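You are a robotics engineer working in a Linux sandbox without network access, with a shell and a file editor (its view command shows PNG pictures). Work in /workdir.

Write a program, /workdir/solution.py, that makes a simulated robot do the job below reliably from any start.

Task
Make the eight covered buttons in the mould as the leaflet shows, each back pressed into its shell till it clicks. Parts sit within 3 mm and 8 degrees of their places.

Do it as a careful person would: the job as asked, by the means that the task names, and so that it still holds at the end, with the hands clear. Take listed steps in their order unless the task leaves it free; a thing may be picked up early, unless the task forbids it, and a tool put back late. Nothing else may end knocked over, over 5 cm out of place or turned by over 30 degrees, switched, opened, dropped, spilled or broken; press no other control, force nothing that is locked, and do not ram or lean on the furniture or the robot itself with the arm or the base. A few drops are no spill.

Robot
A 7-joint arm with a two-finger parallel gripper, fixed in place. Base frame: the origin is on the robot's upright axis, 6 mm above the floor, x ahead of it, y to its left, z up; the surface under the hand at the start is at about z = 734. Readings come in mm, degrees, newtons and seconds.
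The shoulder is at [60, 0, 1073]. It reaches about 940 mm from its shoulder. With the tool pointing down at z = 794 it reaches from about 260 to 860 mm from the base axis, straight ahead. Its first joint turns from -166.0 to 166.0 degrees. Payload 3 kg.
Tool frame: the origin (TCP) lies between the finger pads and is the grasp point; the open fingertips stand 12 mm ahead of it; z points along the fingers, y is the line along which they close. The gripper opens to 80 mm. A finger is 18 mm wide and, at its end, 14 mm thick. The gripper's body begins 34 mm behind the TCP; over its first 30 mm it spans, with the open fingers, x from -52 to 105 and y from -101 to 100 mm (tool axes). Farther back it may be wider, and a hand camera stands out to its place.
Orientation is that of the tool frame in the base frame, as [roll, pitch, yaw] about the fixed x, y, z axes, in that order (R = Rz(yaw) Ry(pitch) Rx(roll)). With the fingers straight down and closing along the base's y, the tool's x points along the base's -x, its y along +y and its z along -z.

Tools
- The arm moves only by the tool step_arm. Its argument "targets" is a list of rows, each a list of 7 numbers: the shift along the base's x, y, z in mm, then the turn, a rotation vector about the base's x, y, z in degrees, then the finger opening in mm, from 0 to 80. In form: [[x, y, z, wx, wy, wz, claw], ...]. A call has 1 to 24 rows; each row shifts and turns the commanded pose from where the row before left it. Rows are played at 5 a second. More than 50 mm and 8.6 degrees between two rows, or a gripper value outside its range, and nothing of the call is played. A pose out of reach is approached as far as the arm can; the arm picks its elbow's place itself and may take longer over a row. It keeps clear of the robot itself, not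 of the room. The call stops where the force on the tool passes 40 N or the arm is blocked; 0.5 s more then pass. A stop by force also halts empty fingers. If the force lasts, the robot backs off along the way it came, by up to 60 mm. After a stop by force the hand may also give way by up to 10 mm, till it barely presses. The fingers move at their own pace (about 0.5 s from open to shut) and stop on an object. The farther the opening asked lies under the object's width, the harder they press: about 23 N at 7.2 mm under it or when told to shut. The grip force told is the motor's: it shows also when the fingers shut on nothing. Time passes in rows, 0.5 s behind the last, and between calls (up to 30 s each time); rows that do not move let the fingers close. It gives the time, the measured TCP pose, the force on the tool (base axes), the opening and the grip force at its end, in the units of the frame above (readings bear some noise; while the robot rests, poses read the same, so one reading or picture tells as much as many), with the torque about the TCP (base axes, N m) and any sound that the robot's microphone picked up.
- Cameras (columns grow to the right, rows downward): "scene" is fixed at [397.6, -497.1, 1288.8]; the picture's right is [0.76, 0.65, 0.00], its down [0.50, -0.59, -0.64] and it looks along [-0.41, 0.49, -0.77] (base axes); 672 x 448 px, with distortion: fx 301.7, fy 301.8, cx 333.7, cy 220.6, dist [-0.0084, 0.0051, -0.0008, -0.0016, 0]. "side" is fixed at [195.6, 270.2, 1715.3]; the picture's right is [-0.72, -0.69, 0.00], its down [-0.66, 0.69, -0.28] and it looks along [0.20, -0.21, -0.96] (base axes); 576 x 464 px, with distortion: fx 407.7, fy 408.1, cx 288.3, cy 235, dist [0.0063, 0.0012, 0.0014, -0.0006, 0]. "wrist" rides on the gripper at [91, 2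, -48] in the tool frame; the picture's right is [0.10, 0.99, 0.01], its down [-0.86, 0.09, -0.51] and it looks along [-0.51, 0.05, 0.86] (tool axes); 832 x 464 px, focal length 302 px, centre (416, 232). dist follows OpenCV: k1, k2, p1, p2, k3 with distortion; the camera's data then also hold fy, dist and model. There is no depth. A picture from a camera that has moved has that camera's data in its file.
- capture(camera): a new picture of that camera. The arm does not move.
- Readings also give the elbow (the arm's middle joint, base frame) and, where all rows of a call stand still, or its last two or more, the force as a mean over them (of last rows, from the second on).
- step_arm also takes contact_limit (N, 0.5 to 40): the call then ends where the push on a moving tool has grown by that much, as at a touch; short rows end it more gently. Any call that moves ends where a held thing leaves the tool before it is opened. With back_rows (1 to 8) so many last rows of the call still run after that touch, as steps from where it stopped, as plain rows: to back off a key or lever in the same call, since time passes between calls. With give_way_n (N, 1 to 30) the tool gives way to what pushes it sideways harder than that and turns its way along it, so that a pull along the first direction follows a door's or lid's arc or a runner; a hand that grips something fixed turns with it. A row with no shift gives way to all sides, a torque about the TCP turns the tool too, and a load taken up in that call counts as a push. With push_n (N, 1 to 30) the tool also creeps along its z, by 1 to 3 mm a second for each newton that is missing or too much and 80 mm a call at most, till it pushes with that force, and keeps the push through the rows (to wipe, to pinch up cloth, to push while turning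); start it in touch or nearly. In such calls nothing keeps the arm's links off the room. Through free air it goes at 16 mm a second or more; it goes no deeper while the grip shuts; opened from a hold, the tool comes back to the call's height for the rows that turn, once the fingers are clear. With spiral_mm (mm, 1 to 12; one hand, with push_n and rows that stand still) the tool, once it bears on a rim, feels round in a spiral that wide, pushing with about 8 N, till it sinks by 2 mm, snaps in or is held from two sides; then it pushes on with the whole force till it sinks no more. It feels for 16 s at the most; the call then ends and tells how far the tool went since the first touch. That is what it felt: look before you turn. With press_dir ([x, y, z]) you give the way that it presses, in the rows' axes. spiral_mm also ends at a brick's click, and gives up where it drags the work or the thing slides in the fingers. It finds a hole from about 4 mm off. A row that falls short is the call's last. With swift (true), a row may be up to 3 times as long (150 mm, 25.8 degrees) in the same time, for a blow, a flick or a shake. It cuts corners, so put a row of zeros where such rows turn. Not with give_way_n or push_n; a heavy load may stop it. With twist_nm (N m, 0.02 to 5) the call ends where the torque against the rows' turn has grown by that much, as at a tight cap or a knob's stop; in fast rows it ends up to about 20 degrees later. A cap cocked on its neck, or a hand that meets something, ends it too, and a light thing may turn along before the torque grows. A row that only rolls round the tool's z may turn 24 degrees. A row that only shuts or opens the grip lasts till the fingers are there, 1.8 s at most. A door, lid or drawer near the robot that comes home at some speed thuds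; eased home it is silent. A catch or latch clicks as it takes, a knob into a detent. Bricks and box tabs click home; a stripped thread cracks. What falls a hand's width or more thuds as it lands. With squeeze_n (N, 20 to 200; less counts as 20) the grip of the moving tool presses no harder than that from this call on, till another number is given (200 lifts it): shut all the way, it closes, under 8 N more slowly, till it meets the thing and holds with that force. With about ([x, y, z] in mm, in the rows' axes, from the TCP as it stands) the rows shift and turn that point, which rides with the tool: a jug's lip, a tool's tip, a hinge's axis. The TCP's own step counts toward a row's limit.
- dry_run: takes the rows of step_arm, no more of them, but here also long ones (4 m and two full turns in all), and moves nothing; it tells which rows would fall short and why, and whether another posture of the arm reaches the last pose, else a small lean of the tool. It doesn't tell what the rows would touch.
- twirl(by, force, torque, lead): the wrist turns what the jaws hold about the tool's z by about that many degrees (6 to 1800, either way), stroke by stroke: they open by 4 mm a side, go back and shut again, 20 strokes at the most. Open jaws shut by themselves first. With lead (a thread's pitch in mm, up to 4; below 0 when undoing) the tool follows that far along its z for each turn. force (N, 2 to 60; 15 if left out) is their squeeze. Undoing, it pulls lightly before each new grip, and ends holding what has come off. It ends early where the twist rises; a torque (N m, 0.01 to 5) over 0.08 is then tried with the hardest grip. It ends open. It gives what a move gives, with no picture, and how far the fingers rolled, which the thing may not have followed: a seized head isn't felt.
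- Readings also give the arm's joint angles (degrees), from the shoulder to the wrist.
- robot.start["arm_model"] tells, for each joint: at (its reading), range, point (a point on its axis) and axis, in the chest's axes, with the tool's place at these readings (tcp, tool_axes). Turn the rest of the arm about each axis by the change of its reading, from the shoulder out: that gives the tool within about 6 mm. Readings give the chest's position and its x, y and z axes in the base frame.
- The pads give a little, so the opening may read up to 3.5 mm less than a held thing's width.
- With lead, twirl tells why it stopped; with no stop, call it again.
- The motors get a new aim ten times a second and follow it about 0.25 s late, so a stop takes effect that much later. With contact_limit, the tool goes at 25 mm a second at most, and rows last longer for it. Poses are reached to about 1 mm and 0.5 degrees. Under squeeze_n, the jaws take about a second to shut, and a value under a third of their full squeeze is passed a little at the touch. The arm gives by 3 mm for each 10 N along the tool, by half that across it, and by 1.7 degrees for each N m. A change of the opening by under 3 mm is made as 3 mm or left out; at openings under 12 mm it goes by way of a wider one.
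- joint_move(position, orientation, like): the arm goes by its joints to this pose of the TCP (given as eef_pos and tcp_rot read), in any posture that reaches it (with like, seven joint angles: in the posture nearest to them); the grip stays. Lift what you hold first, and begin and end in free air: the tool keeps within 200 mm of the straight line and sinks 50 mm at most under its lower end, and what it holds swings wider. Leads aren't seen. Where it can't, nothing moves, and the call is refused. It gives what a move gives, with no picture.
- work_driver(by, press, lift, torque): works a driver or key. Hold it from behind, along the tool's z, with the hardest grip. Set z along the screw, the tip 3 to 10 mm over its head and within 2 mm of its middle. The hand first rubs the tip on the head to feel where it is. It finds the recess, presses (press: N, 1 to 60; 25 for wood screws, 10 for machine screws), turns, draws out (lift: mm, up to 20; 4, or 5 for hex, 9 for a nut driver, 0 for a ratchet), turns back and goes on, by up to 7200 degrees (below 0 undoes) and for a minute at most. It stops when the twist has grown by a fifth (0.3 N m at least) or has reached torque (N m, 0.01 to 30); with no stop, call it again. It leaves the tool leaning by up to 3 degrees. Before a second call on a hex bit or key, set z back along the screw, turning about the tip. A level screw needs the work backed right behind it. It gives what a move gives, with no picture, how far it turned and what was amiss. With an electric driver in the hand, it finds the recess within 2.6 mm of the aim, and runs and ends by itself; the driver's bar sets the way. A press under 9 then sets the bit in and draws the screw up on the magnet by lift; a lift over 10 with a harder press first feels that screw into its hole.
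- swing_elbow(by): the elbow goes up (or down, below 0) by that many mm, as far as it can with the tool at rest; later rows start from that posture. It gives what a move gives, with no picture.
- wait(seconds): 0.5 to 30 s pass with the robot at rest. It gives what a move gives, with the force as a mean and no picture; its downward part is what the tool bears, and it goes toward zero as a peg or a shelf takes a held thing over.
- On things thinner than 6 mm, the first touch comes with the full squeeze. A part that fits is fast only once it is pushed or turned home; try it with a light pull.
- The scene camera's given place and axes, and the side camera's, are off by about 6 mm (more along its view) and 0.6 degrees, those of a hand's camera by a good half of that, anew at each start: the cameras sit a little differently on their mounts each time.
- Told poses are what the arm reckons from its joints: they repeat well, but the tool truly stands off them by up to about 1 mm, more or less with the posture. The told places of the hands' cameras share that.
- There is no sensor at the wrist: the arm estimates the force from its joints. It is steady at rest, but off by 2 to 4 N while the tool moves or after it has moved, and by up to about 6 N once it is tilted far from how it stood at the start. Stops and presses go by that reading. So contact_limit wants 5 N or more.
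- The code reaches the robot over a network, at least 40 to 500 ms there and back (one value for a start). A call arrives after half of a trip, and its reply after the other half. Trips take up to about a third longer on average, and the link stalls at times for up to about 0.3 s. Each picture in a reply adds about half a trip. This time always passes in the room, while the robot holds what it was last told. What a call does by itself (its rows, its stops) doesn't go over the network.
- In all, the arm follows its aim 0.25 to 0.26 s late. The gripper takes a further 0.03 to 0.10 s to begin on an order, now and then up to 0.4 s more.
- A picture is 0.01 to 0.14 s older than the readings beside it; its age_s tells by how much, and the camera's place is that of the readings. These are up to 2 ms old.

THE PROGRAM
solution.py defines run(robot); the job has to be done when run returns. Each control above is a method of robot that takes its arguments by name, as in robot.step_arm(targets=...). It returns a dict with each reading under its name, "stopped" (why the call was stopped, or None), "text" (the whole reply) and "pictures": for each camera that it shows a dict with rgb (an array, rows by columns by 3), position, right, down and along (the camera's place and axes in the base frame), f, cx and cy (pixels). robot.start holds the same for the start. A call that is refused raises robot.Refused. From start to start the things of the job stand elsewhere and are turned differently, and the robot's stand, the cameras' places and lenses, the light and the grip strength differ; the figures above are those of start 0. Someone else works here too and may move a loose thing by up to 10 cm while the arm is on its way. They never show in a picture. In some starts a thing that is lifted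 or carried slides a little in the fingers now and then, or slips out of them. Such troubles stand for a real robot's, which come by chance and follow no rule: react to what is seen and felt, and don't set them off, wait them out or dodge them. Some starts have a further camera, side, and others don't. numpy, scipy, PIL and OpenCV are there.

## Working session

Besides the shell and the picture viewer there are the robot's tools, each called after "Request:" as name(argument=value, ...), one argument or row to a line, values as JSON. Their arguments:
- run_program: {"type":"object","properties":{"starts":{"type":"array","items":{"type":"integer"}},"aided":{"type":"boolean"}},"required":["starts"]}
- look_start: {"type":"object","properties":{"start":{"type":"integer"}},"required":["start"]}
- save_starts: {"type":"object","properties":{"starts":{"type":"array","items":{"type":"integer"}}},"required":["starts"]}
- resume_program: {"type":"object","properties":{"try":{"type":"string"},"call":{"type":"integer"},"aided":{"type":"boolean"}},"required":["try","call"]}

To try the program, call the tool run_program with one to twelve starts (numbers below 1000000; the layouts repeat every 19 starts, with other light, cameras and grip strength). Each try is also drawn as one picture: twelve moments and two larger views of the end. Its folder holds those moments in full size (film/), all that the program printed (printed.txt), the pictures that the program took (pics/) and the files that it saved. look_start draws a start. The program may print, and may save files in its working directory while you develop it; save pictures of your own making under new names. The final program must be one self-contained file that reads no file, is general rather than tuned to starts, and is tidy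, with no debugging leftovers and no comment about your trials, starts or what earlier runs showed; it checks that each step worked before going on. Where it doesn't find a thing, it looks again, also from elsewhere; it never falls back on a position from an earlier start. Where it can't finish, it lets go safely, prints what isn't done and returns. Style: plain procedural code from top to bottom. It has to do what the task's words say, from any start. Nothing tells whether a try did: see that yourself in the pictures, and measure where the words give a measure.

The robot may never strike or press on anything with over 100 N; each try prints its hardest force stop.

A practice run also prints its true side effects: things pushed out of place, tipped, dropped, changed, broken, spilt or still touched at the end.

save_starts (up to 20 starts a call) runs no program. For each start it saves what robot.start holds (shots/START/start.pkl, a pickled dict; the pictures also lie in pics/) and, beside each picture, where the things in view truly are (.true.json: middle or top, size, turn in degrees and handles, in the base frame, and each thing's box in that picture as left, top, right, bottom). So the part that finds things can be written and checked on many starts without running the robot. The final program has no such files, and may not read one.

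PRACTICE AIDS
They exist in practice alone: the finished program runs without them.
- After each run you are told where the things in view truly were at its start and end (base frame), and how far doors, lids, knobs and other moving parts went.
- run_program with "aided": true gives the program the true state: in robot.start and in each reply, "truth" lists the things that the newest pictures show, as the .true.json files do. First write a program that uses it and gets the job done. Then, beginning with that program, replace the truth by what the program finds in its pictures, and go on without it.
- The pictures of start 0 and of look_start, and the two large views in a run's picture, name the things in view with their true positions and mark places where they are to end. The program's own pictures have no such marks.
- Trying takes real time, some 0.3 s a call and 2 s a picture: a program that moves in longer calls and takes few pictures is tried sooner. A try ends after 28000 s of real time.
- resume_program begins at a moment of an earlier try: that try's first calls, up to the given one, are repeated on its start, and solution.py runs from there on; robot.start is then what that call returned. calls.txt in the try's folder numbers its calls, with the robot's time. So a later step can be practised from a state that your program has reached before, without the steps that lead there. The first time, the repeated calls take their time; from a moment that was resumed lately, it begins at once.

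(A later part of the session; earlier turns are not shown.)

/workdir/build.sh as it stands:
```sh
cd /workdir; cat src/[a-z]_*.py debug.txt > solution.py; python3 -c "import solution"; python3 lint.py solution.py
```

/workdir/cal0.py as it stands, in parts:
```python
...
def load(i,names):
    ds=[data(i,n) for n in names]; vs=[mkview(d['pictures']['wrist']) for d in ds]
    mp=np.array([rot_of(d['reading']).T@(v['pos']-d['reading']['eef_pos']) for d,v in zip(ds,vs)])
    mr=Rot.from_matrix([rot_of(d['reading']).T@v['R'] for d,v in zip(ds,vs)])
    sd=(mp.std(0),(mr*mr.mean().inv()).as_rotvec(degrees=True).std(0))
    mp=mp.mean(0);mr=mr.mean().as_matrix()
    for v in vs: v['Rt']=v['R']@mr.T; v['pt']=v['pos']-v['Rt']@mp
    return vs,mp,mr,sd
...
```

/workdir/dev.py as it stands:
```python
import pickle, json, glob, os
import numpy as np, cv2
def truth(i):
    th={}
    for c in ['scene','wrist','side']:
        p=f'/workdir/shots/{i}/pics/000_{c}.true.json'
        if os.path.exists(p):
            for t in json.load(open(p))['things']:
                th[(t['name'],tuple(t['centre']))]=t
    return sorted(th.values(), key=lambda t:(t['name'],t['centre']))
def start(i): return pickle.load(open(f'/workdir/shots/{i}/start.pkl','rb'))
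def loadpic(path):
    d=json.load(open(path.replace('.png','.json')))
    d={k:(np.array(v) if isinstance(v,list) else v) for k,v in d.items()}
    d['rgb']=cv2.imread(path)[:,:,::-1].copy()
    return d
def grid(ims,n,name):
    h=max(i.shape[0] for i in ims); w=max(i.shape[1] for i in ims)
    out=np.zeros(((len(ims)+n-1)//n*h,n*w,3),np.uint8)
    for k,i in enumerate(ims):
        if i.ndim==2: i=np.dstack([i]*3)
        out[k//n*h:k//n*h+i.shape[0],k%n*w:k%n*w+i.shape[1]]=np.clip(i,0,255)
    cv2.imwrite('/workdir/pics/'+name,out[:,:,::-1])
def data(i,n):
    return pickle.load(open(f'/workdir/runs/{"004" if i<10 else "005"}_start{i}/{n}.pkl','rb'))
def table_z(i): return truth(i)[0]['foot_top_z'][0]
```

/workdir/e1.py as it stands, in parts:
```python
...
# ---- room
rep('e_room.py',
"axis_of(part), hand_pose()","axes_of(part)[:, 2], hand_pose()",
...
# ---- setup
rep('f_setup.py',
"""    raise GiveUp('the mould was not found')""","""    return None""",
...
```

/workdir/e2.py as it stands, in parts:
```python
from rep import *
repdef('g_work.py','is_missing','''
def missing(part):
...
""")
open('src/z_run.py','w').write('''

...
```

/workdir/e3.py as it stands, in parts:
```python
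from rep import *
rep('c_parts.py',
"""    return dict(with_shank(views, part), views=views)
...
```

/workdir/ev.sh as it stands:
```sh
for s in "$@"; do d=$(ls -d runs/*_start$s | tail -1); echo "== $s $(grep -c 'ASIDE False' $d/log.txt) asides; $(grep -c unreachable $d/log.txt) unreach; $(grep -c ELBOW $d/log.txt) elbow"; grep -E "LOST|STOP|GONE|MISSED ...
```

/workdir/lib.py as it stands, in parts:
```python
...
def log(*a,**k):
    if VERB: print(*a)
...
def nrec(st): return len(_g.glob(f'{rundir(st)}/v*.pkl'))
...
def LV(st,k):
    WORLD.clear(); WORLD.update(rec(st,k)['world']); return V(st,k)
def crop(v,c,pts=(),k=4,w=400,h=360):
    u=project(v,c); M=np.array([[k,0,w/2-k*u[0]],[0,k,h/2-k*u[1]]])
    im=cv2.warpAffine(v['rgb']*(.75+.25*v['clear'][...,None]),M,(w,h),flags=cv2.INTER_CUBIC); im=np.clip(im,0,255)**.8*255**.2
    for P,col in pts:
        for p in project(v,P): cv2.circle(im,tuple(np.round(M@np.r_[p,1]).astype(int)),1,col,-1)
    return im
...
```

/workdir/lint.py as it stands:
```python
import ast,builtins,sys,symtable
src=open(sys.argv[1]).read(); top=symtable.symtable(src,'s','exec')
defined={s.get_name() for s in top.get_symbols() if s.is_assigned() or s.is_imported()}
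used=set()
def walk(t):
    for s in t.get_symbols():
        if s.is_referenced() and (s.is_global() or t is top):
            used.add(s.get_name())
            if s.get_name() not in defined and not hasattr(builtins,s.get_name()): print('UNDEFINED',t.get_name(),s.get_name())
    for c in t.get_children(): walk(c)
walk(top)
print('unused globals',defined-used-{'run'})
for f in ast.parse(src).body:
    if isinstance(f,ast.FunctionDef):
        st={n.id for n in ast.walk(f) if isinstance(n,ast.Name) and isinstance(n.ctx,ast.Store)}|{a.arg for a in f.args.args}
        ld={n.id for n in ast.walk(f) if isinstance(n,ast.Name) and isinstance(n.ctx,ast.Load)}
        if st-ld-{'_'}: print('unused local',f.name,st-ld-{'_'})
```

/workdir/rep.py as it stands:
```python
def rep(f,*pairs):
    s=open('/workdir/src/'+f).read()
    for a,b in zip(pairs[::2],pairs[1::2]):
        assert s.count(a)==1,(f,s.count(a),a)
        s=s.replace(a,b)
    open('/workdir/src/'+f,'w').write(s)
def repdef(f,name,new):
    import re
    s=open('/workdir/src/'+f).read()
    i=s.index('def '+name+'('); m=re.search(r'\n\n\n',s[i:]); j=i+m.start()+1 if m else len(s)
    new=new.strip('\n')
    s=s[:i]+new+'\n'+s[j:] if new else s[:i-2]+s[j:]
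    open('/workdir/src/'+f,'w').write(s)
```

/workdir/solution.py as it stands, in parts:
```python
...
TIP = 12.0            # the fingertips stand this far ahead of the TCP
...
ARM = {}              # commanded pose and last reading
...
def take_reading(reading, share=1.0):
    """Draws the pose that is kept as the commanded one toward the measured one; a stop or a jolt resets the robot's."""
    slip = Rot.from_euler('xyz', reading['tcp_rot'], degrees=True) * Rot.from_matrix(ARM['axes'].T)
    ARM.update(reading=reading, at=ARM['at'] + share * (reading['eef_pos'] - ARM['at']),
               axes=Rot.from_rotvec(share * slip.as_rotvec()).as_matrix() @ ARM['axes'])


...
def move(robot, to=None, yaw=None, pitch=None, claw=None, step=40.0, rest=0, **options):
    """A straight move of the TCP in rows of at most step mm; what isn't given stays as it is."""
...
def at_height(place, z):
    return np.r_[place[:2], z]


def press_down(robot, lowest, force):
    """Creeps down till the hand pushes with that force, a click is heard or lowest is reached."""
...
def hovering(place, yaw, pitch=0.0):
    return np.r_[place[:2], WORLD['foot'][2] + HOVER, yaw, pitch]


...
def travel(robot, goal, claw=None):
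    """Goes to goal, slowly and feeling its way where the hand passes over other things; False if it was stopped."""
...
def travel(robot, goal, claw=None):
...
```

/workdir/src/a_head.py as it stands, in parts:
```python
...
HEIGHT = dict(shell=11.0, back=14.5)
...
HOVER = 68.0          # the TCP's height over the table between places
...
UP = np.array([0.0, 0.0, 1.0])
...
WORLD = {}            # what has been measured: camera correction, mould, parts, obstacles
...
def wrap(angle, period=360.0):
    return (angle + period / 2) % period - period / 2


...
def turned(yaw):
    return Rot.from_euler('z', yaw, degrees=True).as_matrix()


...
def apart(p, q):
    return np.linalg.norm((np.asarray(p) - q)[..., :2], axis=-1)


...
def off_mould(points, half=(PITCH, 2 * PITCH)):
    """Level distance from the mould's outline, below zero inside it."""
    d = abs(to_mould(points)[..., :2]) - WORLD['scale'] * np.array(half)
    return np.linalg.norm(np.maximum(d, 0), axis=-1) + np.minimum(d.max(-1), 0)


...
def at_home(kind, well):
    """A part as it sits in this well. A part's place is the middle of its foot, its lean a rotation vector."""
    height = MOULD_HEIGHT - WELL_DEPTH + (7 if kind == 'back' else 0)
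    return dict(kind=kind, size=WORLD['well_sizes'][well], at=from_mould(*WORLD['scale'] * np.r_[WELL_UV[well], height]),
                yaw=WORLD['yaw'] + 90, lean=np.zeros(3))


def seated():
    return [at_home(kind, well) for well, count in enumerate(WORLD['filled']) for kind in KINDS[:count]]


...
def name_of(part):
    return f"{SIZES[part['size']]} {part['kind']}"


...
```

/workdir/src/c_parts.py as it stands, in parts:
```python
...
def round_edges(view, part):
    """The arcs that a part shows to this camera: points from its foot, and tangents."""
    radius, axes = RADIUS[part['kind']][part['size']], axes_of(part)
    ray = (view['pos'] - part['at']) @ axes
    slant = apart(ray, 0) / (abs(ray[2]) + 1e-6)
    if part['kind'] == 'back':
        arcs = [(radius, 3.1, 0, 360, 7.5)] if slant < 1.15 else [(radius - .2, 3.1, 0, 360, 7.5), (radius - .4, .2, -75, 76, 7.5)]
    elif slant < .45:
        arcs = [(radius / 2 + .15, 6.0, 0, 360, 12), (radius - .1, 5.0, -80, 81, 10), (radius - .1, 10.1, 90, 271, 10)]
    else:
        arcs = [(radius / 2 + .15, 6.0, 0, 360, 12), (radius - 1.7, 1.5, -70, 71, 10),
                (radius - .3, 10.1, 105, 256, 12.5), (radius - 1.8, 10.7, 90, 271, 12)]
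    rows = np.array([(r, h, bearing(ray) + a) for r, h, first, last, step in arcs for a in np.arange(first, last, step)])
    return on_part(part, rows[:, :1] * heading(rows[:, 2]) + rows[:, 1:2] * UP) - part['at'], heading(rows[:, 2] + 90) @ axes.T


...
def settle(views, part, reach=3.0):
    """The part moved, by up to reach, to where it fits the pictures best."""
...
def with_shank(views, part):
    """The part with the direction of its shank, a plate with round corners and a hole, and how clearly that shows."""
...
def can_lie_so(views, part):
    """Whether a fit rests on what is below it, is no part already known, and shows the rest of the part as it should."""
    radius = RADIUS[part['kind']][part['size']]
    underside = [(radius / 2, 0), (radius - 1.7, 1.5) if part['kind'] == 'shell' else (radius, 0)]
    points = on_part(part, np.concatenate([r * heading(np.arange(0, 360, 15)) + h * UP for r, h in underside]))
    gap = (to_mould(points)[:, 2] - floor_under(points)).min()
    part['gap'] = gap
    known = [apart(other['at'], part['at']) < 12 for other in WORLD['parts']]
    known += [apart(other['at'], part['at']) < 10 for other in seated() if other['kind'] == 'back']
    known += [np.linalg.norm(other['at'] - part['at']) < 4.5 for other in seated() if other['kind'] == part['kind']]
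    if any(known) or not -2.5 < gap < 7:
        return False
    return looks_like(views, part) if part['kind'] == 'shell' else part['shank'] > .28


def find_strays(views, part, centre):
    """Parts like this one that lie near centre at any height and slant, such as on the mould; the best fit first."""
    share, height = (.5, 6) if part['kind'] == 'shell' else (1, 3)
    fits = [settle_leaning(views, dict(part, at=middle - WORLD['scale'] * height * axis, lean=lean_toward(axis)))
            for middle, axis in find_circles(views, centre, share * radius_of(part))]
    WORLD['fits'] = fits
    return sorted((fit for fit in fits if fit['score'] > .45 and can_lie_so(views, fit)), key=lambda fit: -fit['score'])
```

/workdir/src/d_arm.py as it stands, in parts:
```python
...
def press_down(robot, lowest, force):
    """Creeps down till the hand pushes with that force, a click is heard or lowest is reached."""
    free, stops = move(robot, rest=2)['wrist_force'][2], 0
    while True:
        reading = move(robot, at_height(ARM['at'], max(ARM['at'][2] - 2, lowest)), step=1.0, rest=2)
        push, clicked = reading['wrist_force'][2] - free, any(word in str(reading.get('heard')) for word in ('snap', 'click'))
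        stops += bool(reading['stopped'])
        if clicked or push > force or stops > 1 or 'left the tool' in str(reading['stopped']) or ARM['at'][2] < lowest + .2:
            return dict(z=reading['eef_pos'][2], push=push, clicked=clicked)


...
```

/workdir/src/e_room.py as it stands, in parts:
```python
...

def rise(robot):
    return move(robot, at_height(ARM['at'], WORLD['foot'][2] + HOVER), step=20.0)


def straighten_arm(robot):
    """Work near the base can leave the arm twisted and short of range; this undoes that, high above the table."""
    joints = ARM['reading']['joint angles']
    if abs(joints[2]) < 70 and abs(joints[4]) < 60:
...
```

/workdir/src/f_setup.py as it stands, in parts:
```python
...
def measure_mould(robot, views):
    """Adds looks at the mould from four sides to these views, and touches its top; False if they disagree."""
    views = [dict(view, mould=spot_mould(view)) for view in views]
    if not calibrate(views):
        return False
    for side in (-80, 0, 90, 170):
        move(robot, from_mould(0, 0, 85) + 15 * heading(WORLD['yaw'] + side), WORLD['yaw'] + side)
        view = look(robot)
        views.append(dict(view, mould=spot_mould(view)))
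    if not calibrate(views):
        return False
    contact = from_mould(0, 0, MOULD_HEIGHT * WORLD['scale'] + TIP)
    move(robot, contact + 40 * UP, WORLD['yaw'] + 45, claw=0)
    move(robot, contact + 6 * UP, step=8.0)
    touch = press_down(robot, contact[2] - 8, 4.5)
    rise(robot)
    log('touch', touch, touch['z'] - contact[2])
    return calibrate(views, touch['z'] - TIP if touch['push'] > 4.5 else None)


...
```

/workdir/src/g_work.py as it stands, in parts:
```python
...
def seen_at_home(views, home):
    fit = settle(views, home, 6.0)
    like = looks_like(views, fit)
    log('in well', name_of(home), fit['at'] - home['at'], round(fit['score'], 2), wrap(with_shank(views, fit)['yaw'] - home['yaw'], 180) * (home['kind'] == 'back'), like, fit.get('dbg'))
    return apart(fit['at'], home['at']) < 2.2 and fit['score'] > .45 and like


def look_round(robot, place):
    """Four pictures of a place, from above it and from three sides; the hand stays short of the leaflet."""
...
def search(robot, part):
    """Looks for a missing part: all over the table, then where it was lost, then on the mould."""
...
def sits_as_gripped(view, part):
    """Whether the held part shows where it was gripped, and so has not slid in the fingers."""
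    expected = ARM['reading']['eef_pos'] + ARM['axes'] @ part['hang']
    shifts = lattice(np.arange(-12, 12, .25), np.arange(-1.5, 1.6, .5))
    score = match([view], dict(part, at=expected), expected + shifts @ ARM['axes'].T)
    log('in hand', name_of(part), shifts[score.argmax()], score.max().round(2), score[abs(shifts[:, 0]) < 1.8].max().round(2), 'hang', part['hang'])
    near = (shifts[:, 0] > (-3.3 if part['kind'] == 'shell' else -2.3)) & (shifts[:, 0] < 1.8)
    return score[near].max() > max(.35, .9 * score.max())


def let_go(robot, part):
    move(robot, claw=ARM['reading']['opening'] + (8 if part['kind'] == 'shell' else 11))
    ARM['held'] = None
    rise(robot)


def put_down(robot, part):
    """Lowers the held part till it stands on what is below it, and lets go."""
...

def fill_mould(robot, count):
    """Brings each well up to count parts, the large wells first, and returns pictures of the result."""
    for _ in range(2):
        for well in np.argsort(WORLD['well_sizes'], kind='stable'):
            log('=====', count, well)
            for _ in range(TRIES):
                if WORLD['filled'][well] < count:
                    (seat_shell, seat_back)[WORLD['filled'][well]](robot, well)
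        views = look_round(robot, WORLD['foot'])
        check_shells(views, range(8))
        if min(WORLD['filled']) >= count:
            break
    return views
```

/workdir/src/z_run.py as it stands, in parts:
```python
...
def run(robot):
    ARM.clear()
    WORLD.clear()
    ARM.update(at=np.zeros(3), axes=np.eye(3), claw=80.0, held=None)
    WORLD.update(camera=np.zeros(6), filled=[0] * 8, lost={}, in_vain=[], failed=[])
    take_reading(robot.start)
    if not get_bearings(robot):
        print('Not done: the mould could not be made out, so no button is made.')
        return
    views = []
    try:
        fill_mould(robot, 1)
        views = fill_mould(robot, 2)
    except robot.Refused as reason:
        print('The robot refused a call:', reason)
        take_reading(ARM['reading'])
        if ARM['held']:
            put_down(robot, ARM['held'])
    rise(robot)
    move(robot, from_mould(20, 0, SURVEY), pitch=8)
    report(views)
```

```bash
cd /workdir && cat > t13.py <<'EOF'
from lib import *
import glob,sys,collections
C=collections.Counter()
for d in sorted(glob.glob('runs/*_start*')):
    n=len(glob.glob(d+'/v*.pkl'))
    if n<40 or int(d[5:8])<int(sys.argv[1]): continue
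    r=pickle.load(open(f'{d}/v{n-1}.pkl','rb')); WORLD.clear(); WORLD.update(r['world'])
    if not r['truth']: continue
    out=[]
    for t in r['truth']:
        c=np.array(t['centre'])
        if 'button' in t['name'] and off_mould(c)<0:
            e=min(apart(at_home('shell',w)['at'],c) for w in range(8)); C[t['tilt']]+=1
            if t['tilt']>=3 or e>1.9: out.append((t['name'],t['tilt'],round(e,1)))
    print(d,out)
print(sorted(C.items()))
EOF
python3 t13.py 0; python3 - <<'EOF'
from lib import *
st=131; n=nrec(st); ims=[]
for k in (14,57,58,62,n-3,n-2,n-1,n):
    v=LV(st,k); ims.append(crop(v,np.array([438,2,752.]),w=300,h=300,k=2 if k in(14,62) else 3))
grid(ims,4,'t.png')
EOF
```

```text
runs/010_start105 []
runs/010_start106 []
runs/010_start107 []
runs/010_start108 []
runs/011_start109 [('large button shell', 3, np.float64(2.0)), ('large button back', 3, np.float64(1.1))]
runs/011_start110 []
runs/011_start111 []
runs/011_start112 []
runs/011_start113 []
runs/011_start114 []
runs/013_start110 []
runs/013_start115 []
runs/013_start116 []
runs/013_start117 []
runs/013_start118 []
runs/013_start119 []
runs/013_start121 []
runs/013_start122 []
runs/013_start123 []
runs/013_start124 []
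runs/013_start125 []
runs/014_start110 []
runs/014_start116 []
runs/014_start120 []
runs/014_start122 []
runs/015_start126 []
runs/015_start127 []
runs/015_start128 [('small button back', 0, np.float64(25.8))]
runs/015_start129 []
runs/017_start130 [('large button back', 15, np.float64(18.6))]
runs/017_start131 [('large button shell', 7, np.float64(2.9)), ('large button back', 7, np.float64(1.8))]
runs/017_start132 []
runs/017_start133 []
[(0, 470), (1, 4), (2, 9), (3, 2), (7, 2), (15, 1)]
```

View /workdir/pics/t.png

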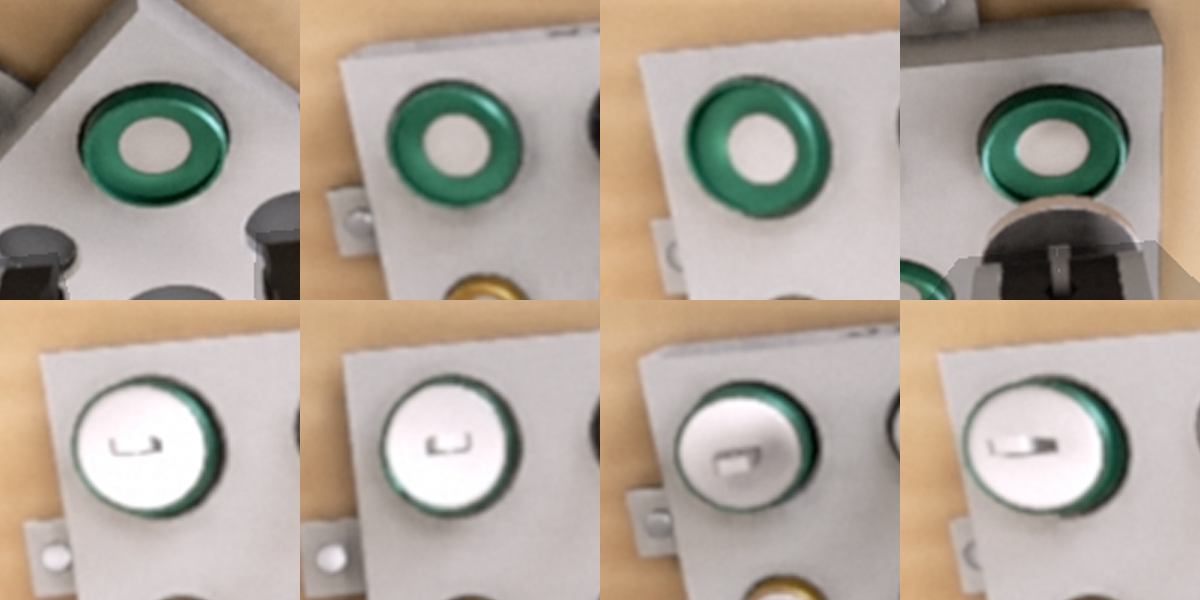

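```bash
cd /workdir && cat > t14.py <<'EOF'
from lib import *
import glob,sys,re
rows=[]
for d in sorted(glob.glob('runs/*_start*')):
    n=len(glob.glob(d+'/v*.pkl'))
    if n<40 or int(d[5:8])<int(sys.argv[1]): continue
    L=open(d+'/log.txt').read().split('\n'); k=0
    end=pickle.load(open(f'{d}/v{n-1}.pkl','rb'))['truth']
    if not end: continue
    for i,l in enumerate(L):
        if ' picture ' in l: k=int(l.split()[-1])
        elif ' press {' in l and 'True' in l:
            r=pickle.load(open(f'{d}/v{k}.pkl','rb')); WORLD.clear(); WORLD.update(r['world']); p=np.array(r['reading']['eef_pos'])
            g=lambda T,kind: min([t for t in T if kind in t['name']],key=lambda t:apart(t['centre'],p))
            try: s0,b0,s1,b1=g(r['truth'],'shell'),g(r['truth'],'back'),g(end,'shell'),g(end,'back')
            except ValueError: continue
            if apart(s1['centre'],p)>8: continue
            z,push,seat=map(float,re.search(r"'z': ([\d.]+), 'push': ([-\d.]+).*\} ([\d.]+)",l).groups())
            rows.append((s1['tilt'],d[5:],s0['name'][0],s0['tilt'],b0['tilt'],wrap(s1['yaw']-s0['yaw']),wrap(s1['yaw']-b1['yaw']),round(z-seat,1),round(push),(np.array(b0['centre'])-s0['centre'])[:2],((np.array(s1['centre'])-s0['centre'])@WORLD['axes']).round(1)))
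rows.sort(key=lambda r:-r[0])
for r in rows[:14]: print(*r)
print(len(rows)); print('dyaw',np.percentile([abs(r[5]) for r in rows],[50,75,90,95,99,100])); 
for s in 'lms': print(s,'z',np.percentile([r[7] for r in rows if r[2]==s],[0,10,50,90,100]),'push',np.percentile([r[8] for r in rows if r[2]==s],[0,10,50,90,100]))
rows.sort(key=lambda r:-abs(r[5]))
for r in rows[:8]: print(*r)
EOF
python3 t14.py 11
```

```text
7 017_start131 l 1 1 20.0 78.0 1.6 11 [-1. -1.] [ 0.1 -3.   1. ]
3 011_start109 l 0 0 3.0 -30.0 1.0 20 [0. 0.] [-1.  -1.7  1. ]
2 011_start113 m 0 0 2.0 -97.0 -0.2 15 [ 0. -1.] [-0. -1.  0.]
2 013_start123 l 0 0 1.0 -168.0 0.7 12 [ 0. -1.] [-0.1 -2.   0. ]
0 011_start109 l 0 0 15.0 139.0 -0.1 12 [ 1. -1.] [ 0.3 -1.4  0. ]
0 011_start109 l 0 0 3.0 44.0 -0.2 19 [ 0. -1.] [ 0.3 -1.4  0. ]
0 011_start109 m 0 0 -1.0 -126.0 -0.1 21 [ 1. -2.] [ 0.3 -1.4  0. ]
0 011_start109 m 0 0 0.0 175.0 -0.1 16 [ 0. -1.] [0. 0. 0.]
0 011_start109 m 0 0 1.0 -95.0 -0.1 23 [0. 0.] [1.4 0.3 0. ]
0 011_start109 s 0 0 3.0 85.0 -0.2 15 [0. 0.] [0. 0. 0.]
0 011_start109 s 0 0 -1.0 -97.0 0.0 14 [0. 0.] [0.5 0.9 0. ]
0 011_start110 l 0 0 -2.0 -175.0 -0.1 22 [0. 0.] [0. 0. 0.]
0 011_start110 l 0 1 2.0 -115.0 0.1 22 [-8.  0.] [-1.  -0.1  0. ]
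0 011_start111 l 0 0 0.0 -62.0 0.0 24 [ 0. -1.] [-0.8 -0.5  0. ]
198
dyaw [ 1.    2.    5.    8.15 29.42 56.  ]
l z [-1.  -0.5 -0.1  0.2  1.8] push [11.  14.9 18.  22.  24. ]
m z [-1.1 -0.4 -0.1  0.1  2.2] push [12. 15. 19. 22. 26.]
s z [-1.6  -0.44 -0.1   0.24  2.1 ] push [11. 13. 16. 20. 24.]
0 015_start126 m 0 0 -56.0 -79.0 -0.0 20 [0. 0.] [0.3 1.4 0. ]
0 013_start117 s 0 0 43.0 -132.0 -1.6 11 [-1.  0.] [0. 0. 0.]
0 013_start125 l 0 0 29.0 85.0 -0.0 11 [ 1. -1.] [ 0.7 -1.2  0. ]
7 017_start131 l 1 1 20.0 78.0 1.6 11 [-1. -1.] [ 0.1 -3.   1. ]
0 011_start109 l 0 0 15.0 139.0 -0.1 12 [ 1. -1.] [ 0.3 -1.4  0. ]
0 015_start129 l 0 0 14.0 113.0 -0.2 15 [ 0. -2.] [-0.9 -1.1  0. ]
0 014_start120 m 1 0 -11.0 117.0 -0.6 15 [1. 0.] [0. 0. 0.]
0 015_start128 l 0 0 11.0 135.0 -1.0 19 [ 1. -1.] [-0.5 -0.9  0. ]
```

```bash
cd /workdir && cat >> t14.py <<'EOF'
EOF
sed -i "s/(np.array(b0\['centre'\])-s0\['centre'\])\[:2\]/((np.array(b0['centre'])-s0['centre'])@WORLD['axes'])[:2]/" t14.py && cat >> t14.py <<'EOF'
for s in 'lms':
    A=np.array([r[9] for r in rows if r[2]==s]); A=A[abs(A).max(1)<4]; B=np.array([r[10] for r in rows if r[2]==s]); print(s,'back-shell',A.mean(0),A.std(0),'shell shift',B.mean(0),B.std(0))
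print('high'); [print(*r) for r in rows if r[7]>.6]
EOF
python3 t14.py 11 | tail -18; python3 - <<'EOF'
import glob,re,numpy as np
E=[]
for d in sorted(glob.glob('/workdir/runs/01[1-9]_start*')):
    try: L=open(d+'/log.txt').read().split('\n')
    except: continue
    for l in L:
        m=re.search(r'in well (\w+) back \[(.*?)\] ([\d.]+) (\S+)',l)
        if m:
            e=np.array(m.group(2).split(),float); E.append((round(np.hypot(*e[:2]),2),d[-12:],m.group(1),m.group(3),round(float(m.group(4)))))
E.sort(reverse=True); print(len(E),np.percentile([e[0] for e in E],[50,75,90,95])); print(E[:22])
print(sorted(abs(e[4]) for e in E)[-25:])
EOF
```

```text
0 013_start125 l 0 0 29.0 85.0 -0.0 11 [ 0.73 -1.21] [ 0.7 -1.2  0. ]
7 017_start131 l 1 1 20.0 78.0 1.6 11 [-0.96 -1.04] [ 0.1 -3.   1. ]
0 011_start109 l 0 0 15.0 139.0 -0.1 12 [ 0.34 -1.37] [ 0.3 -1.4  0. ]
0 015_start129 l 0 0 14.0 113.0 -0.2 15 [ 0.26 -1.98] [-0.9 -1.1  0. ]
0 014_start120 m 1 0 -11.0 117.0 -0.6 15 [1.   0.08] [0. 0. 0.]
0 015_start128 l 0 0 11.0 135.0 -1.0 19 [ 0.34 -1.37] [-0.5 -0.9  0. ]
l back-shell [-0.08 -0.61] [0.62 0.67] shell shift [-0.02 -0.48  0.03] [0.56 0.68 0.16]
m back-shell [-0.2  -0.42] [0.64 0.72] shell shift [-0.05 -0.29 -0.01] [0.64 0.59 0.12]
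s back-shell [-0.09 -0.47] [0.6 0.8] shell shift [-0.04 -0.31  0.  ] [0.58 0.52 0.  ]
high
7 017_start131 l 1 1 20.0 78.0 1.6 11 [-0.96 -1.04] [ 0.1 -3.   1. ]
0 011_start113 m 0 0 7.0 -135.0 1.6 18 [-0.04 -1.  ] [0. 0. 0.]
3 011_start109 l 0 0 3.0 -30.0 1.0 20 [0. 0.] [-1.  -1.7  1. ]
0 013_start119 l 0 1 2.0 -26.0 1.8 22 [0. 0.] [-0.5 -0.9  0. ]
2 013_start123 l 0 0 1.0 -168.0 0.7 12 [-0.06 -1.  ] [-0.1 -2.   0. ]
0 011_start112 s 0 1 -1.0 -102.0 2.1 11 [-0.04  1.  ] [0. 0. 0.]
0 011_start114 l 0 0 0.0 10.0 1.5 16 [-0.92 -1.08] [0. 0. 0.]
0 013_start119 m 0 1 0.0 16.0 2.2 15 [-0.52 -0.86] [-1.4 -0.3  0. ]
79 [0.6   0.84  1.668 2.182]
[(np.float64(3.18), '015_start127', 'medium', '0.42', 5), (np.float64(3.03), '015_start127', 'medium', '0.43', 79), (np.float64(3.02), '015_start127', 'small', '0.41', 13), (np.float64(2.83), '015_start128', 'medium', '0.46', -55), (np.float64(2.11), '017_start131', 'large', '0.72', 2), (np.float64(2.02), '015_start129', 'medium', '0.45', -87), (np.float64(1.96), '015_start127', 'medium', '0.43', 83), (np.float64(1.7), '015_start128', 'large', '0.5', 23), (np.float64(1.66), '015_start128', 'small', '0.5', 89), (np.float64(1.42), '015_start126', 'small', '0.49', -57), (np.float64(1.14), '014_start110', 'small', '0.67', -1), (np.float64(1.09), '014_start110', 'large', '0.79', -1), (np.float64(1.06), '015_start129', 'large', '0.75', -1), (np.float64(1.06), '015_start127', 'large', '0.8', 1), (np.float64(1.05), '015_start127', 'small', '0.67', -1), (np.float64(0.96), '015_start126', 'medium', '0.82', -35), (np.float64(0.91), '015_start128', 'large', '0.75', 1), (np.float64(0.87), '015_start129', 'small', '0.63', -1), (np.float64(0.87), '015_start127', 'large', '0.8', -1), (np.float64(0.87), '015_start127', 'large', '0.78', 3), (np.float64(0.81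), '015_start129', 'large', '0.73', -1), (np.float64(0.81), '015_start126', 'large', '0.8', -1)]
[2, 2, 2, 2, 2, 2, 2, 2, 2, 2, 2, 3, 3, 3, 5, 6, 13, 23, 35, 55, 57, 79, 83, 87, 89]
```

```bash
cd /workdir && cat > t15.py <<'EOF'
from lib import *
import glob,sys,re,collections
E=collections.defaultdict(list)
for d in sorted(glob.glob('runs/*_start*')):
    n=len(glob.glob(d+'/v*.pkl'))
    if n<40 or int(d[5:8])<int(sys.argv[1]): continue
    L=open(d+'/log.txt').read().split('\n'); k=0
    ld=lambda k: pickle.load(open(f'{d}/v{k}.pkl','rb'))
    for i,l in enumerate(L):
        if ' picture ' in l: k=int(l.split()[-1])
        elif ' plan {' in l: plan=np.array(re.search(r'array\(\[(.*?)\]',l).group(1).split(','),float)
        elif ' in hand ' in l:
            r,r0=ld(k),ld(k-1); WORLD.clear(); WORLD.update(r['world']); p=np.array(r['reading']['eef_pos']); kind=l.split()[4]
            if not r['truth']: continue
            g=lambda T,kind,p: np.array(min([t for t in T if kind in t['name']],key=lambda t:np.linalg.norm(t['centre']-p))['centre'])
            t0=g(r0['truth'],kind,plan[:3]); E[kind+' truth-est (heading frame)'].append(np.r_[((t0-plan[:3])@turned(plan[3]))[:2],t0[2]-WORLD['foot'][2]-WORLD['scale']*HEIGHT[kind]/2])
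            t1=g(r['truth'],kind,p); yaw=r['reading']['tcp_rot'][2]-180
            E[kind+' held-tcp'].append((t1-p)@turned(yaw))
            home=min((at_home('shell',w)['at'] for w in range(8)),key=lambda a:apart(a,p))
            E[kind+' tcp-home (mould)'].append((p-home)@WORLD['axes']*[1,1,0])
            if kind=='back': E['shell-home (mould)'].append((g(r['truth'],'shell',p)-home-UP*WORLD['scale']*5.5)@WORLD['axes'])
for k,v in E.items():
    v=np.array(v); v=v[abs(v[:,:2]).max(1)<3]; print(k,len(v),v.mean(0),v.std(0))
EOF
python3 t15.py 13
```

```text
shell truth-est (heading frame) 186 [ 0.01  0.14 -0.33] [0.47 0.48 0.22]
shell held-tcp 186 [ -0.06   0.07 -11.49] [0.6  0.48 0.56]
shell tcp-home (mould) 186 [0.07 0.04 0.  ] [0.39 0.45 0.  ]
back truth-est (heading frame) 161 [-0.53 -0.03 -0.33] [0.5  0.42 0.42]
back held-tcp 161 [ -0.48   0.17 -11.02] [0.67 0.43 0.68]
back tcp-home (mould) 161 [0.11 0.05 0.  ] [0.38 0.42 0.  ]
shell-home (mould) 161 [ 0.05  0.08 -0.4 ] [0.53 0.51 0.35]
```

```bash
cd /workdir && python3 - <<'EOF'
from rep import *
rep('c_parts.py',"[(radius, 3.1, 0, 360, 7.5)] if slant < 1.15 else [(radius - .2, 3.1, 0, 360, 7.5), (radius - .4, .2, -75, 76, 7.5)]",
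"[(radius, 3.7, 0, 360, 7.5)] if slant < 1.15 else [(radius - .2, 3.6, 0, 360, 7.5), (radius - .4, .7, -75, 76, 7.5)]",
"else (1, 3)","else (1, 3.7)","part['shank'] > .28","part['shank'] > .3")
rep('g_work.py',"(-3.3 if part['kind'] == 'shell' else -2.3)) & (shifts[:, 0] < 1.8)","(-3.3 if part['kind'] == 'shell' else -2.1)) & (shifts[:, 0] < 1.8)")
EOF
sh build.sh; awk '$0 ~ / 49[0-9]\.| 50[0-9]\./' runs/017_start131/calls.txt | cut -c1-120 | head -20; head -3 runs/017_start131/calls.txt | cut -c1-200
```

```text
unused globals set()
296 490.0 s step_arm
297 491.2 s step_arm
298 492.6 s step_arm
299 494.0 s step_arm
300 495.5 s step_arm
301 496.9 s step_arm
302 497.9 s step_arm
303 498.8 s step_arm
304 499.8 s step_arm
305 500.2 s dry_run
306 501.9 s step_arm
307 502.0 s capture
308 502.7 s dry_run
309 503.8 s step_arm
310 505.8 s step_arm
311 506.8 s step_arm
312 508.2 s step_arm
1 2.4 s step_arm
2 4.1 s step_arm
3 5.8 s step_arm
```

```bash
cd /workdir && python3 - <<'EOF'
from rep import *
rep('g_work.py','''def fill_mould(''','''def square_up(robot, well):
    """Pinches a button's shank by its ends and bears down lightly, which draws a cocked button back into its well."""
    home = at_home('back', well)
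    grip = home['at'] + (TIP + 7.5) * UP
    if travel(robot, hovering(grip, WORLD['yaw']), 26) and not move(robot, grip, step=3.0, rest=1, contact_limit=9)['stopped']:
        move(robot, claw=6)
        move(robot, at_height(grip, press_down(robot, grip[2] - 4, 6)['z']), step=3.0)
    let_go(robot, home)


def fill_mould(''')
EOF
sh build.sh; cat >> solution.py <<'EOF'

def run(robot):
    ARM.update(at=np.zeros(3), axes=np.eye(3), claw=13.9, held=None)
    WORLD.update(pickle.load(open('/workdir/runs/017_start131/v62.pkl','rb'))['world'], room=np.full((621,621),99.))
    take_reading(robot.start)
    WORLD['filled'][0]=2
    def tell():
        print([(t['centre'],t['tilt'],t['yaw']) for t in robot.capture(camera='wrist')['truth'] if apart(t['centre'],at_home('back',0)['at'])<9])
    tell()
    square_up(robot,0); tell()
    square_up(robot,0); tell()
    square_up(robot,0); tell()
    views=look_round(robot,WORLD['foot']); seen_at_home(views,at_home('back',0))
EOF
```

```text
unused globals {'square_up'}
```

Request:
resume_program(
  try="017_start131",
  call=304,
  aided=true,
)

```text
start 131: the program ran to its end; ended at 546 s after 39 calls; force stops 1, the hardest at 40 N; side effects: none; picture: runs/018_start131/film.png
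truly, at the start (base frame, mm): large button shell middle [271.0, 270.0, 736.0], turned -57.0 degrees; medium button shell middle [564.0, -200.0, 736.0], turned -62.0 degrees; large button shell middle [306.0, 313.0, 736.0], turned -103.0 degrees; small button shell middle [386.0, -187.0, 736.0], turned -103.0 degrees; medium button shell middle [529.0, 342.0, 736.0], turned 104.0 degrees; small button shell middle [366.0, -43.0, 736.0], turned 165.0 degrees; medium button shell middle [590.0, -49.0, 736.0], turned -109.0 degrees; large button shell middle [592.0, 389.0, 736.0], turned -92.0 degrees; large button back middle [509.0, 393.0, 738.0], turned 81.0 degrees; medium button back middle [405.0, 281.0, 738.0], turned -105.0 degrees; large button back middle [336.0, -110.0, 738.0], turned -73.0 degrees; small button back middle [317.0, -206.0, 738.0], turned 97.0 degrees; medium button back middle [563.0, -243.0, 738.0], turned 134.0 degrees; small button back middle [350.0, 282.0, 738.0], turned 45.0 degrees; medium button back middle [381.0, 433.0, 738.0], turned -136.0 degrees; large button back middle [425.0, -102.0, 738.0], turned 65.0 degrees
truly, at the end (base frame, mm): large button shell middle [499.0, 164.0, 749.0], turned 170.0 degrees; medium button shell middle [440.0, 57.0, 749.0], turned -129.0 degrees; large button shell middle [494.0, 55.0, 749.0], turned 115.0 degrees; small button shell middle [442.0, 112.0, 749.0], turned -60.0 degrees; medium button shell middle [497.0, 110.0, 749.0], turned -140.0 degrees; small button shell middle [492.0, 0.0, 749.0], turned 108.0 degrees; medium button shell middle [445.0, 167.0, 749.0], turned -81.0 degrees; large button shell middle [438.0, 3.0, 749.0], turned -14.0 degrees; large button back middle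 [509.0, 393.0, 738.0], turned 81.0 degrees; medium button back middle [405.0, 281.0, 738.0], turned -105.0 degrees; large button back middle [438.0, 3.0, 757.0], turned -92.0 degrees; small button back middle [317.0, -206.0, 738.0], turned 97.0 degrees; medium button back middle [563.0, -243.0, 738.0], turned 134.0 degrees; small button back middle [350.0, 282.0, 738.0], turned 45.0 degrees; medium button back middle [381.0, 433.0, 738.0], turned -136.0 degrees; large button back middle [425.0, -102.0, 738.0], turned 65.0 degrees
[([438.0, 0.0, 750.0], 7, -14.0), ([437.0, 1.0, 759.0], 7, -92.0)]
[([438.0, 3.0, 749.0], 0, -14.0), ([438.0, 3.0, 757.0], 0, -92.0)]
[([438.0, 3.0, 749.0], 0, -14.0), ([438.0, 3.0, 757.0], 0, -92.0)]
[([438.0, 3.0, 749.0], 0, -14.0), ([438.0, 3.0, 757.0], 0, -92.0)]
```

```bash
cd /workdir && sed "s/{'stops so far[^}]*}//" runs/018_start131/log.txt | cut -c1-150 | sed -n '1,12p;$p'; grep -H "passed its limit" runs/*/log.txt | sed "s/{'stops so far[^}]*}//" | cut -c1-420
```

```text
503    move [437.3   2.8 799.   -2.4   0. ] 26.0 e [0.1 0.2 0.1] [-0.2, 0.4, -0.3] 25.9  
506    move [437.3   2.8 770.3  -2.5   0. ] 26.0 e [ 0.8  0.  -0.1] [-0.9, 0.5, 1.0] 25.9  
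507    move [437.2   2.8 770.3  -2.5   0. ] 6.0 e [ 0.9  0.  -0. ] [-0.9, 0.4, 1.1] 10.4  
508    move [437.2   2.8 770.3  -2.5   0. ] 6.0 e [ 0.9  0.  -0. ] [-1.0, 0.5, 1.0] 10.4  
510    move [437.2   2.8 768.3  -2.5   0. ] 6.0 e [ 0.9 -0.   1.5] [-2.1, -0.7, 8.0] 10.4  
510    move [437.3   2.8 769.8  -2.5   0. ] 6.0 e [0.8 0.1 0.1] [-1.0, 0.0, 1.0] 10.4  
511    move [437.2   2.8 769.8  -2.5   0. ] 21.4 e [ 0.8  0.  -0. ] [-0.5, 0.6, 1.0] 21.4  
512    move [437.2   2.8 799.   -2.5   0. ] 21.4 e [ 0.3  0.2 -0.4] [-1.9, 0.3, -0.9] 21.4  
514    move [437.3   2.8 799.   -2.4   0. ] 26.0 e [ 0.4  0.4 -0.4] [-1.9, 0.6, -0.9] 26.4  
517    move [437.3   2.8 770.3  -2.5  -0. ] 26.0 e [ 0.1  0.2 -0.1] [-0.4, -1.0, 1.3] 26.4  
518    move [437.3   2.7 770.3  -2.5  -0. ] 6.0 e [ 0.1  0.1 -0. ] [-0.4, -0.9, 1.3] 10.4  
519    move [437.3   2.7 770.3  -2.5  -0. ] 6.0 e [ 0.1  0.2 -0. ] [-0.5, -0.9, 1.3] 10.4  
546 in well large back [0.3  0.45 0.  ] 0.81 -1.5618324401450963 True [0.93 0.99 1.11 0.01]
runs/006_start0/log.txt:move [482.5  47.1 766. ] -4.8    time=42.3 eef_p=[482.4, 46.8, 766.5] tcp_r=[180.0, -0.1, 175.2] wrist=[-1.2, 0.0, -0.5] openi=33.6 finge=13.3 stopp=stopped in row 5: the force on the tool passed its limit at 40 N (the readings are from after the stop); the commanded pose is now the measured one 
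runs/009_start107/log.txt:205    move [ 350.4 -298.8  783.2   14.     0. ] 30.2 e [ 1.  -0.5 14.4] [-2.4, 1.9, 2.6] 36.5  STOP stopped in row 6: the force on the tool passed its limit at 40 N (the readings are from after the stop); the commanded pose is now the measured one
runs/010_start105/log.txt:391    move [ 424.4  494.8  776.8 -232.5    0. ] 0.0 e [ 0.5  0.6 10.2] [1.0, -2.4, -0.1] 3.4 snap STOP stopped in row 3: the force on the tool passed its limit at 40 N (the readings are from after the stop); the commanded pose is now the measured one
runs/010_start105/log.txt:480    move [ 257.8  645.1  764.1 -222.    -0. ] 0.0 e [ 0.6  0.4 -0.2] [0.5, -1.5, -1.4] 4.3  STOP stopped in row 1: the force on the tool passed its limit at 40 N (the readings are from after the stop); the commanded pose is now the measured one
runs/010_start107/log.txt:595    move [ 469.3 -223.   781.2   59.    -0. ] 0.0 e [ 0.2  0.  12.4] [-4.7, 1.8, 5.2] 3.2 snap STOP stopped in row 4: the force on the tool passed its limit at 42 N (the readings are from after the stop); the commanded pose is now the measured one
runs/011_start113/log.txt:389    move [ 464.1 -176.6  751.6  -42.     0. ] 21.0 e [ 0.2  0.2 -0.2] [-1.5, 0.1, 1.1] 21.3  STOP stopped in row 7: the force on the tool passed its limit at 40 N (the readings are from after the stop); the commanded pose is now the measured one
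runs/011_start113/log.txt:390    move [ 464.3 -176.4  802.8  -41.8    0. ] 21.0 e [  0.   -0.1 -51.7] [-1.4, 1.3, -0.6] 21.3  STOP stopped in row 1: the force on the tool passed its limit at 40 N (the readings are from after the stop); the commanded pose is now the measured one
runs/013_start124/log.txt:390    move [ 299.8  554.6  790.3 -232.5    0. ] 0.0 e [0.4 0.6 1.1] [2.7, 0.5, 0.5] 3.5  STOP stopped in row 3: the force on the tool passed its limit at 40 N (the readings are from after the stop); the commanded pose is now the measured one
runs/015_start129/log.txt:3072    move [ 841.5 -175.8  814.   423.   -10. ] 15.8 e [-229.2   95.1    1.3] [-0.2, 0.6, 1.5] 16.2  STOP stopped in row 7: the force on the tool passed its limit at 40 N (the readings are from after the stop); the commanded pose is now the measured one
runs/015_start129/log.txt:3074    move [ 841.5 -175.8  814.   423.   -10. ] 15.8 e [-227.4   93.9    1.4] [-0.7, -1.8, 2.3] 16.2  STOP stopped in row 2: the force on the tool passed its limit at 40 N (the readings are from after the stop); the commanded pose is now the measured one
runs/015_start129/log.txt:3075    move [ 841.5 -175.8  814.   423.   -10. ] 15.8 e [-165.1   67.8    2.2] [-2.2, -0.7, 1.4] 16.2  STOP stopped in row 4: the force on the tool passed its limit at 112 N (the readings are from after the stop); the commanded pose is now the measured one
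runs/015_start129/log.txt:3078    move [ 840.6 -175.2  814.   403.   -10. ] 20.8 e [-152.8   62.2   11.2] [-7.1, -1.4, 3.7] 21.1  STOP stopped in row 2: the force on the tool passed its limit at 63 N (the readings are from after the stop); the commanded pose is now the measured one
runs/015_start129/log.txt:3080    move [ 840.8 -175.3  814.   408.   -10. ] 19.5 e [-141.9   56.8   22.7] [-7.0, -2.1, 6.3] 21.1  STOP stopped in row 2: the force on the tool passed its limit at 49 N (the readings are from after the stop); the commanded pose is now the measured one
runs/015_start129/log.txt:3082    move [ 840.8 -175.3  814.   408.   -10. ] 19.5 e [-124.    48.2   34.3] [-9.0, 1.4, 4.7] 19.9  STOP stopped in row 2: the force on the tool passed its limit at 61 N (the readings are from after the stop); the commanded pose is now the measured one
runs/015_start129/log.txt:3083    move [ 716.8 -127.1  906.    57.    -9.2] 19.5 e [  2.1  -1.4 -41.3] [-6.3, -3.1, 7.3] 21.1  STOP stopped in row 2: the force on the tool passed its limit at 40 N (the readings are from after the stop); the commanded pose is now the measured one
runs/017_start131/log.txt:53    move [468.2  83.7 760.3  42.5  -0. ] 0.0 e [ 0.1 -0.7  1.7] [-0.8, 1.0, 0.1] 0.0  STOP stopped in row 2: the force on the tool passed its limit at 40 N (the readings are from after the stop); the commanded pose is now the measured one
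```

```bash
cd /workdir && python3 - <<'EOF'
from rep import *
repdef('e_room.py','rise','''
def rise(robot):
    """Straight up to the height for travel, also if a jolt stops the arm on the way."""
    for _ in range(4):
        if not move(robot, at_height(ARM['at'], WORLD['foot'][2] + HOVER), step=20.0)['stopped']:
            break
''')
rep('d_arm.py',"""        if clicked or push > force or stops > 1 or 'left the tool' in str(reading['stopped']) or ARM['at'][2] < lowest + .2:
            return dict(z=reading['eef_pos'][2], push=push, clicked=clicked)
""","""        firm = push > force or stops > 1
        if clicked or firm or 'left the tool' in str(reading['stopped']) or ARM['at'][2] < lowest + .2:
            log('pushed', round(push, 1))
            return dict(z=reading['eef_pos'][2], firm=firm, clicked=clicked)
""")
rep('f_setup.py',"touch['push'] > 4.5","touch['firm']")
repdef('g_work.py','let_go','''
def let_go(robot, part):
    if move(robot, claw=ARM['reading']['opening'] + (8 if part['kind'] == 'shell' else 11))['stopped']:
        move(robot, rest=3)
    ARM['held'] = None
    rise(robot)
''')
repdef('g_work.py','square_up','''
def sits_square(views, home):
    fit = with_shank(views, settle(views, home, 6.0))
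    log('square', name_of(home), (fit['at'] - home['at']) @ WORLD['axes'], round(fit['score'], 2), round(wrap(fit['yaw'] - home['yaw'], 180)))
    return apart(fit['at'], home['at']) < 1.3 and abs(wrap(fit['yaw'] - home['yaw'], 180)) < 5


def square_up(robot, home):
    """Pinches a button's shank by its flats, then by its ends, and bears down lightly: that seats a cocked button."""
    log('SQUARE UP')
    grip = home['at'] + (TIP + 7.5) * UP
    for yaw in (home['yaw'], home['yaw'] - 90):
        if travel(robot, hovering(grip, yaw), 26) and not move(robot, grip, step=3.0, rest=1, contact_limit=9)['stopped']:
            move(robot, claw=0)
            move(robot, at_height(grip, press_down(robot, grip[2] - 4, 6)['z']), step=3.0)
        let_go(robot, home)
''')
s=open('src/g_work.py').read()
s+='''

def square_buttons(robot, views):
    """Squares up the finished buttons that don't sit true in these pictures, and returns pictures of the result."""
    askew = [home for home in seated() if home['kind'] == 'back' and not sits_square(views, home)]
    for home in askew:
        square_up(robot, home)
    return look_round(robot, WORLD['foot']) if askew else views
'''
open('src/g_work.py','w').write(s)
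rep('z_run.py',"views = fill_mould(robot, 2)","views = square_buttons(robot, fill_mould(robot, 2))")
EOF
sh build.sh
cat > ev.sh <<'EOF'
for s in "$@"; do d=$(ls -d runs/*_start$s | tail -1); echo "== $s $(grep -c 'ASIDE False' $d/log.txt) asides; $(grep -c unreachable $d/log.txt) unreach; $(grep -c ELBOW $d/log.txt) elbow"; grep -E "LOST|STOP|GONE|MISSED|SEARCH|STRAY|ASIDE True|SQUARE|thud|'clicked': False.*\} [0-9]{3}" $d/log.txt | sed "s/{'stops so far[^}]*}//" | cut -c1-170 | head -${N:-8}; done
EOF
ls runs/017_start133 | grep -v "^v[0-9]"
```

```text
unused globals set()
calls.txt
film
film.png
log.txt
pics
printed.txt
solution.py
```

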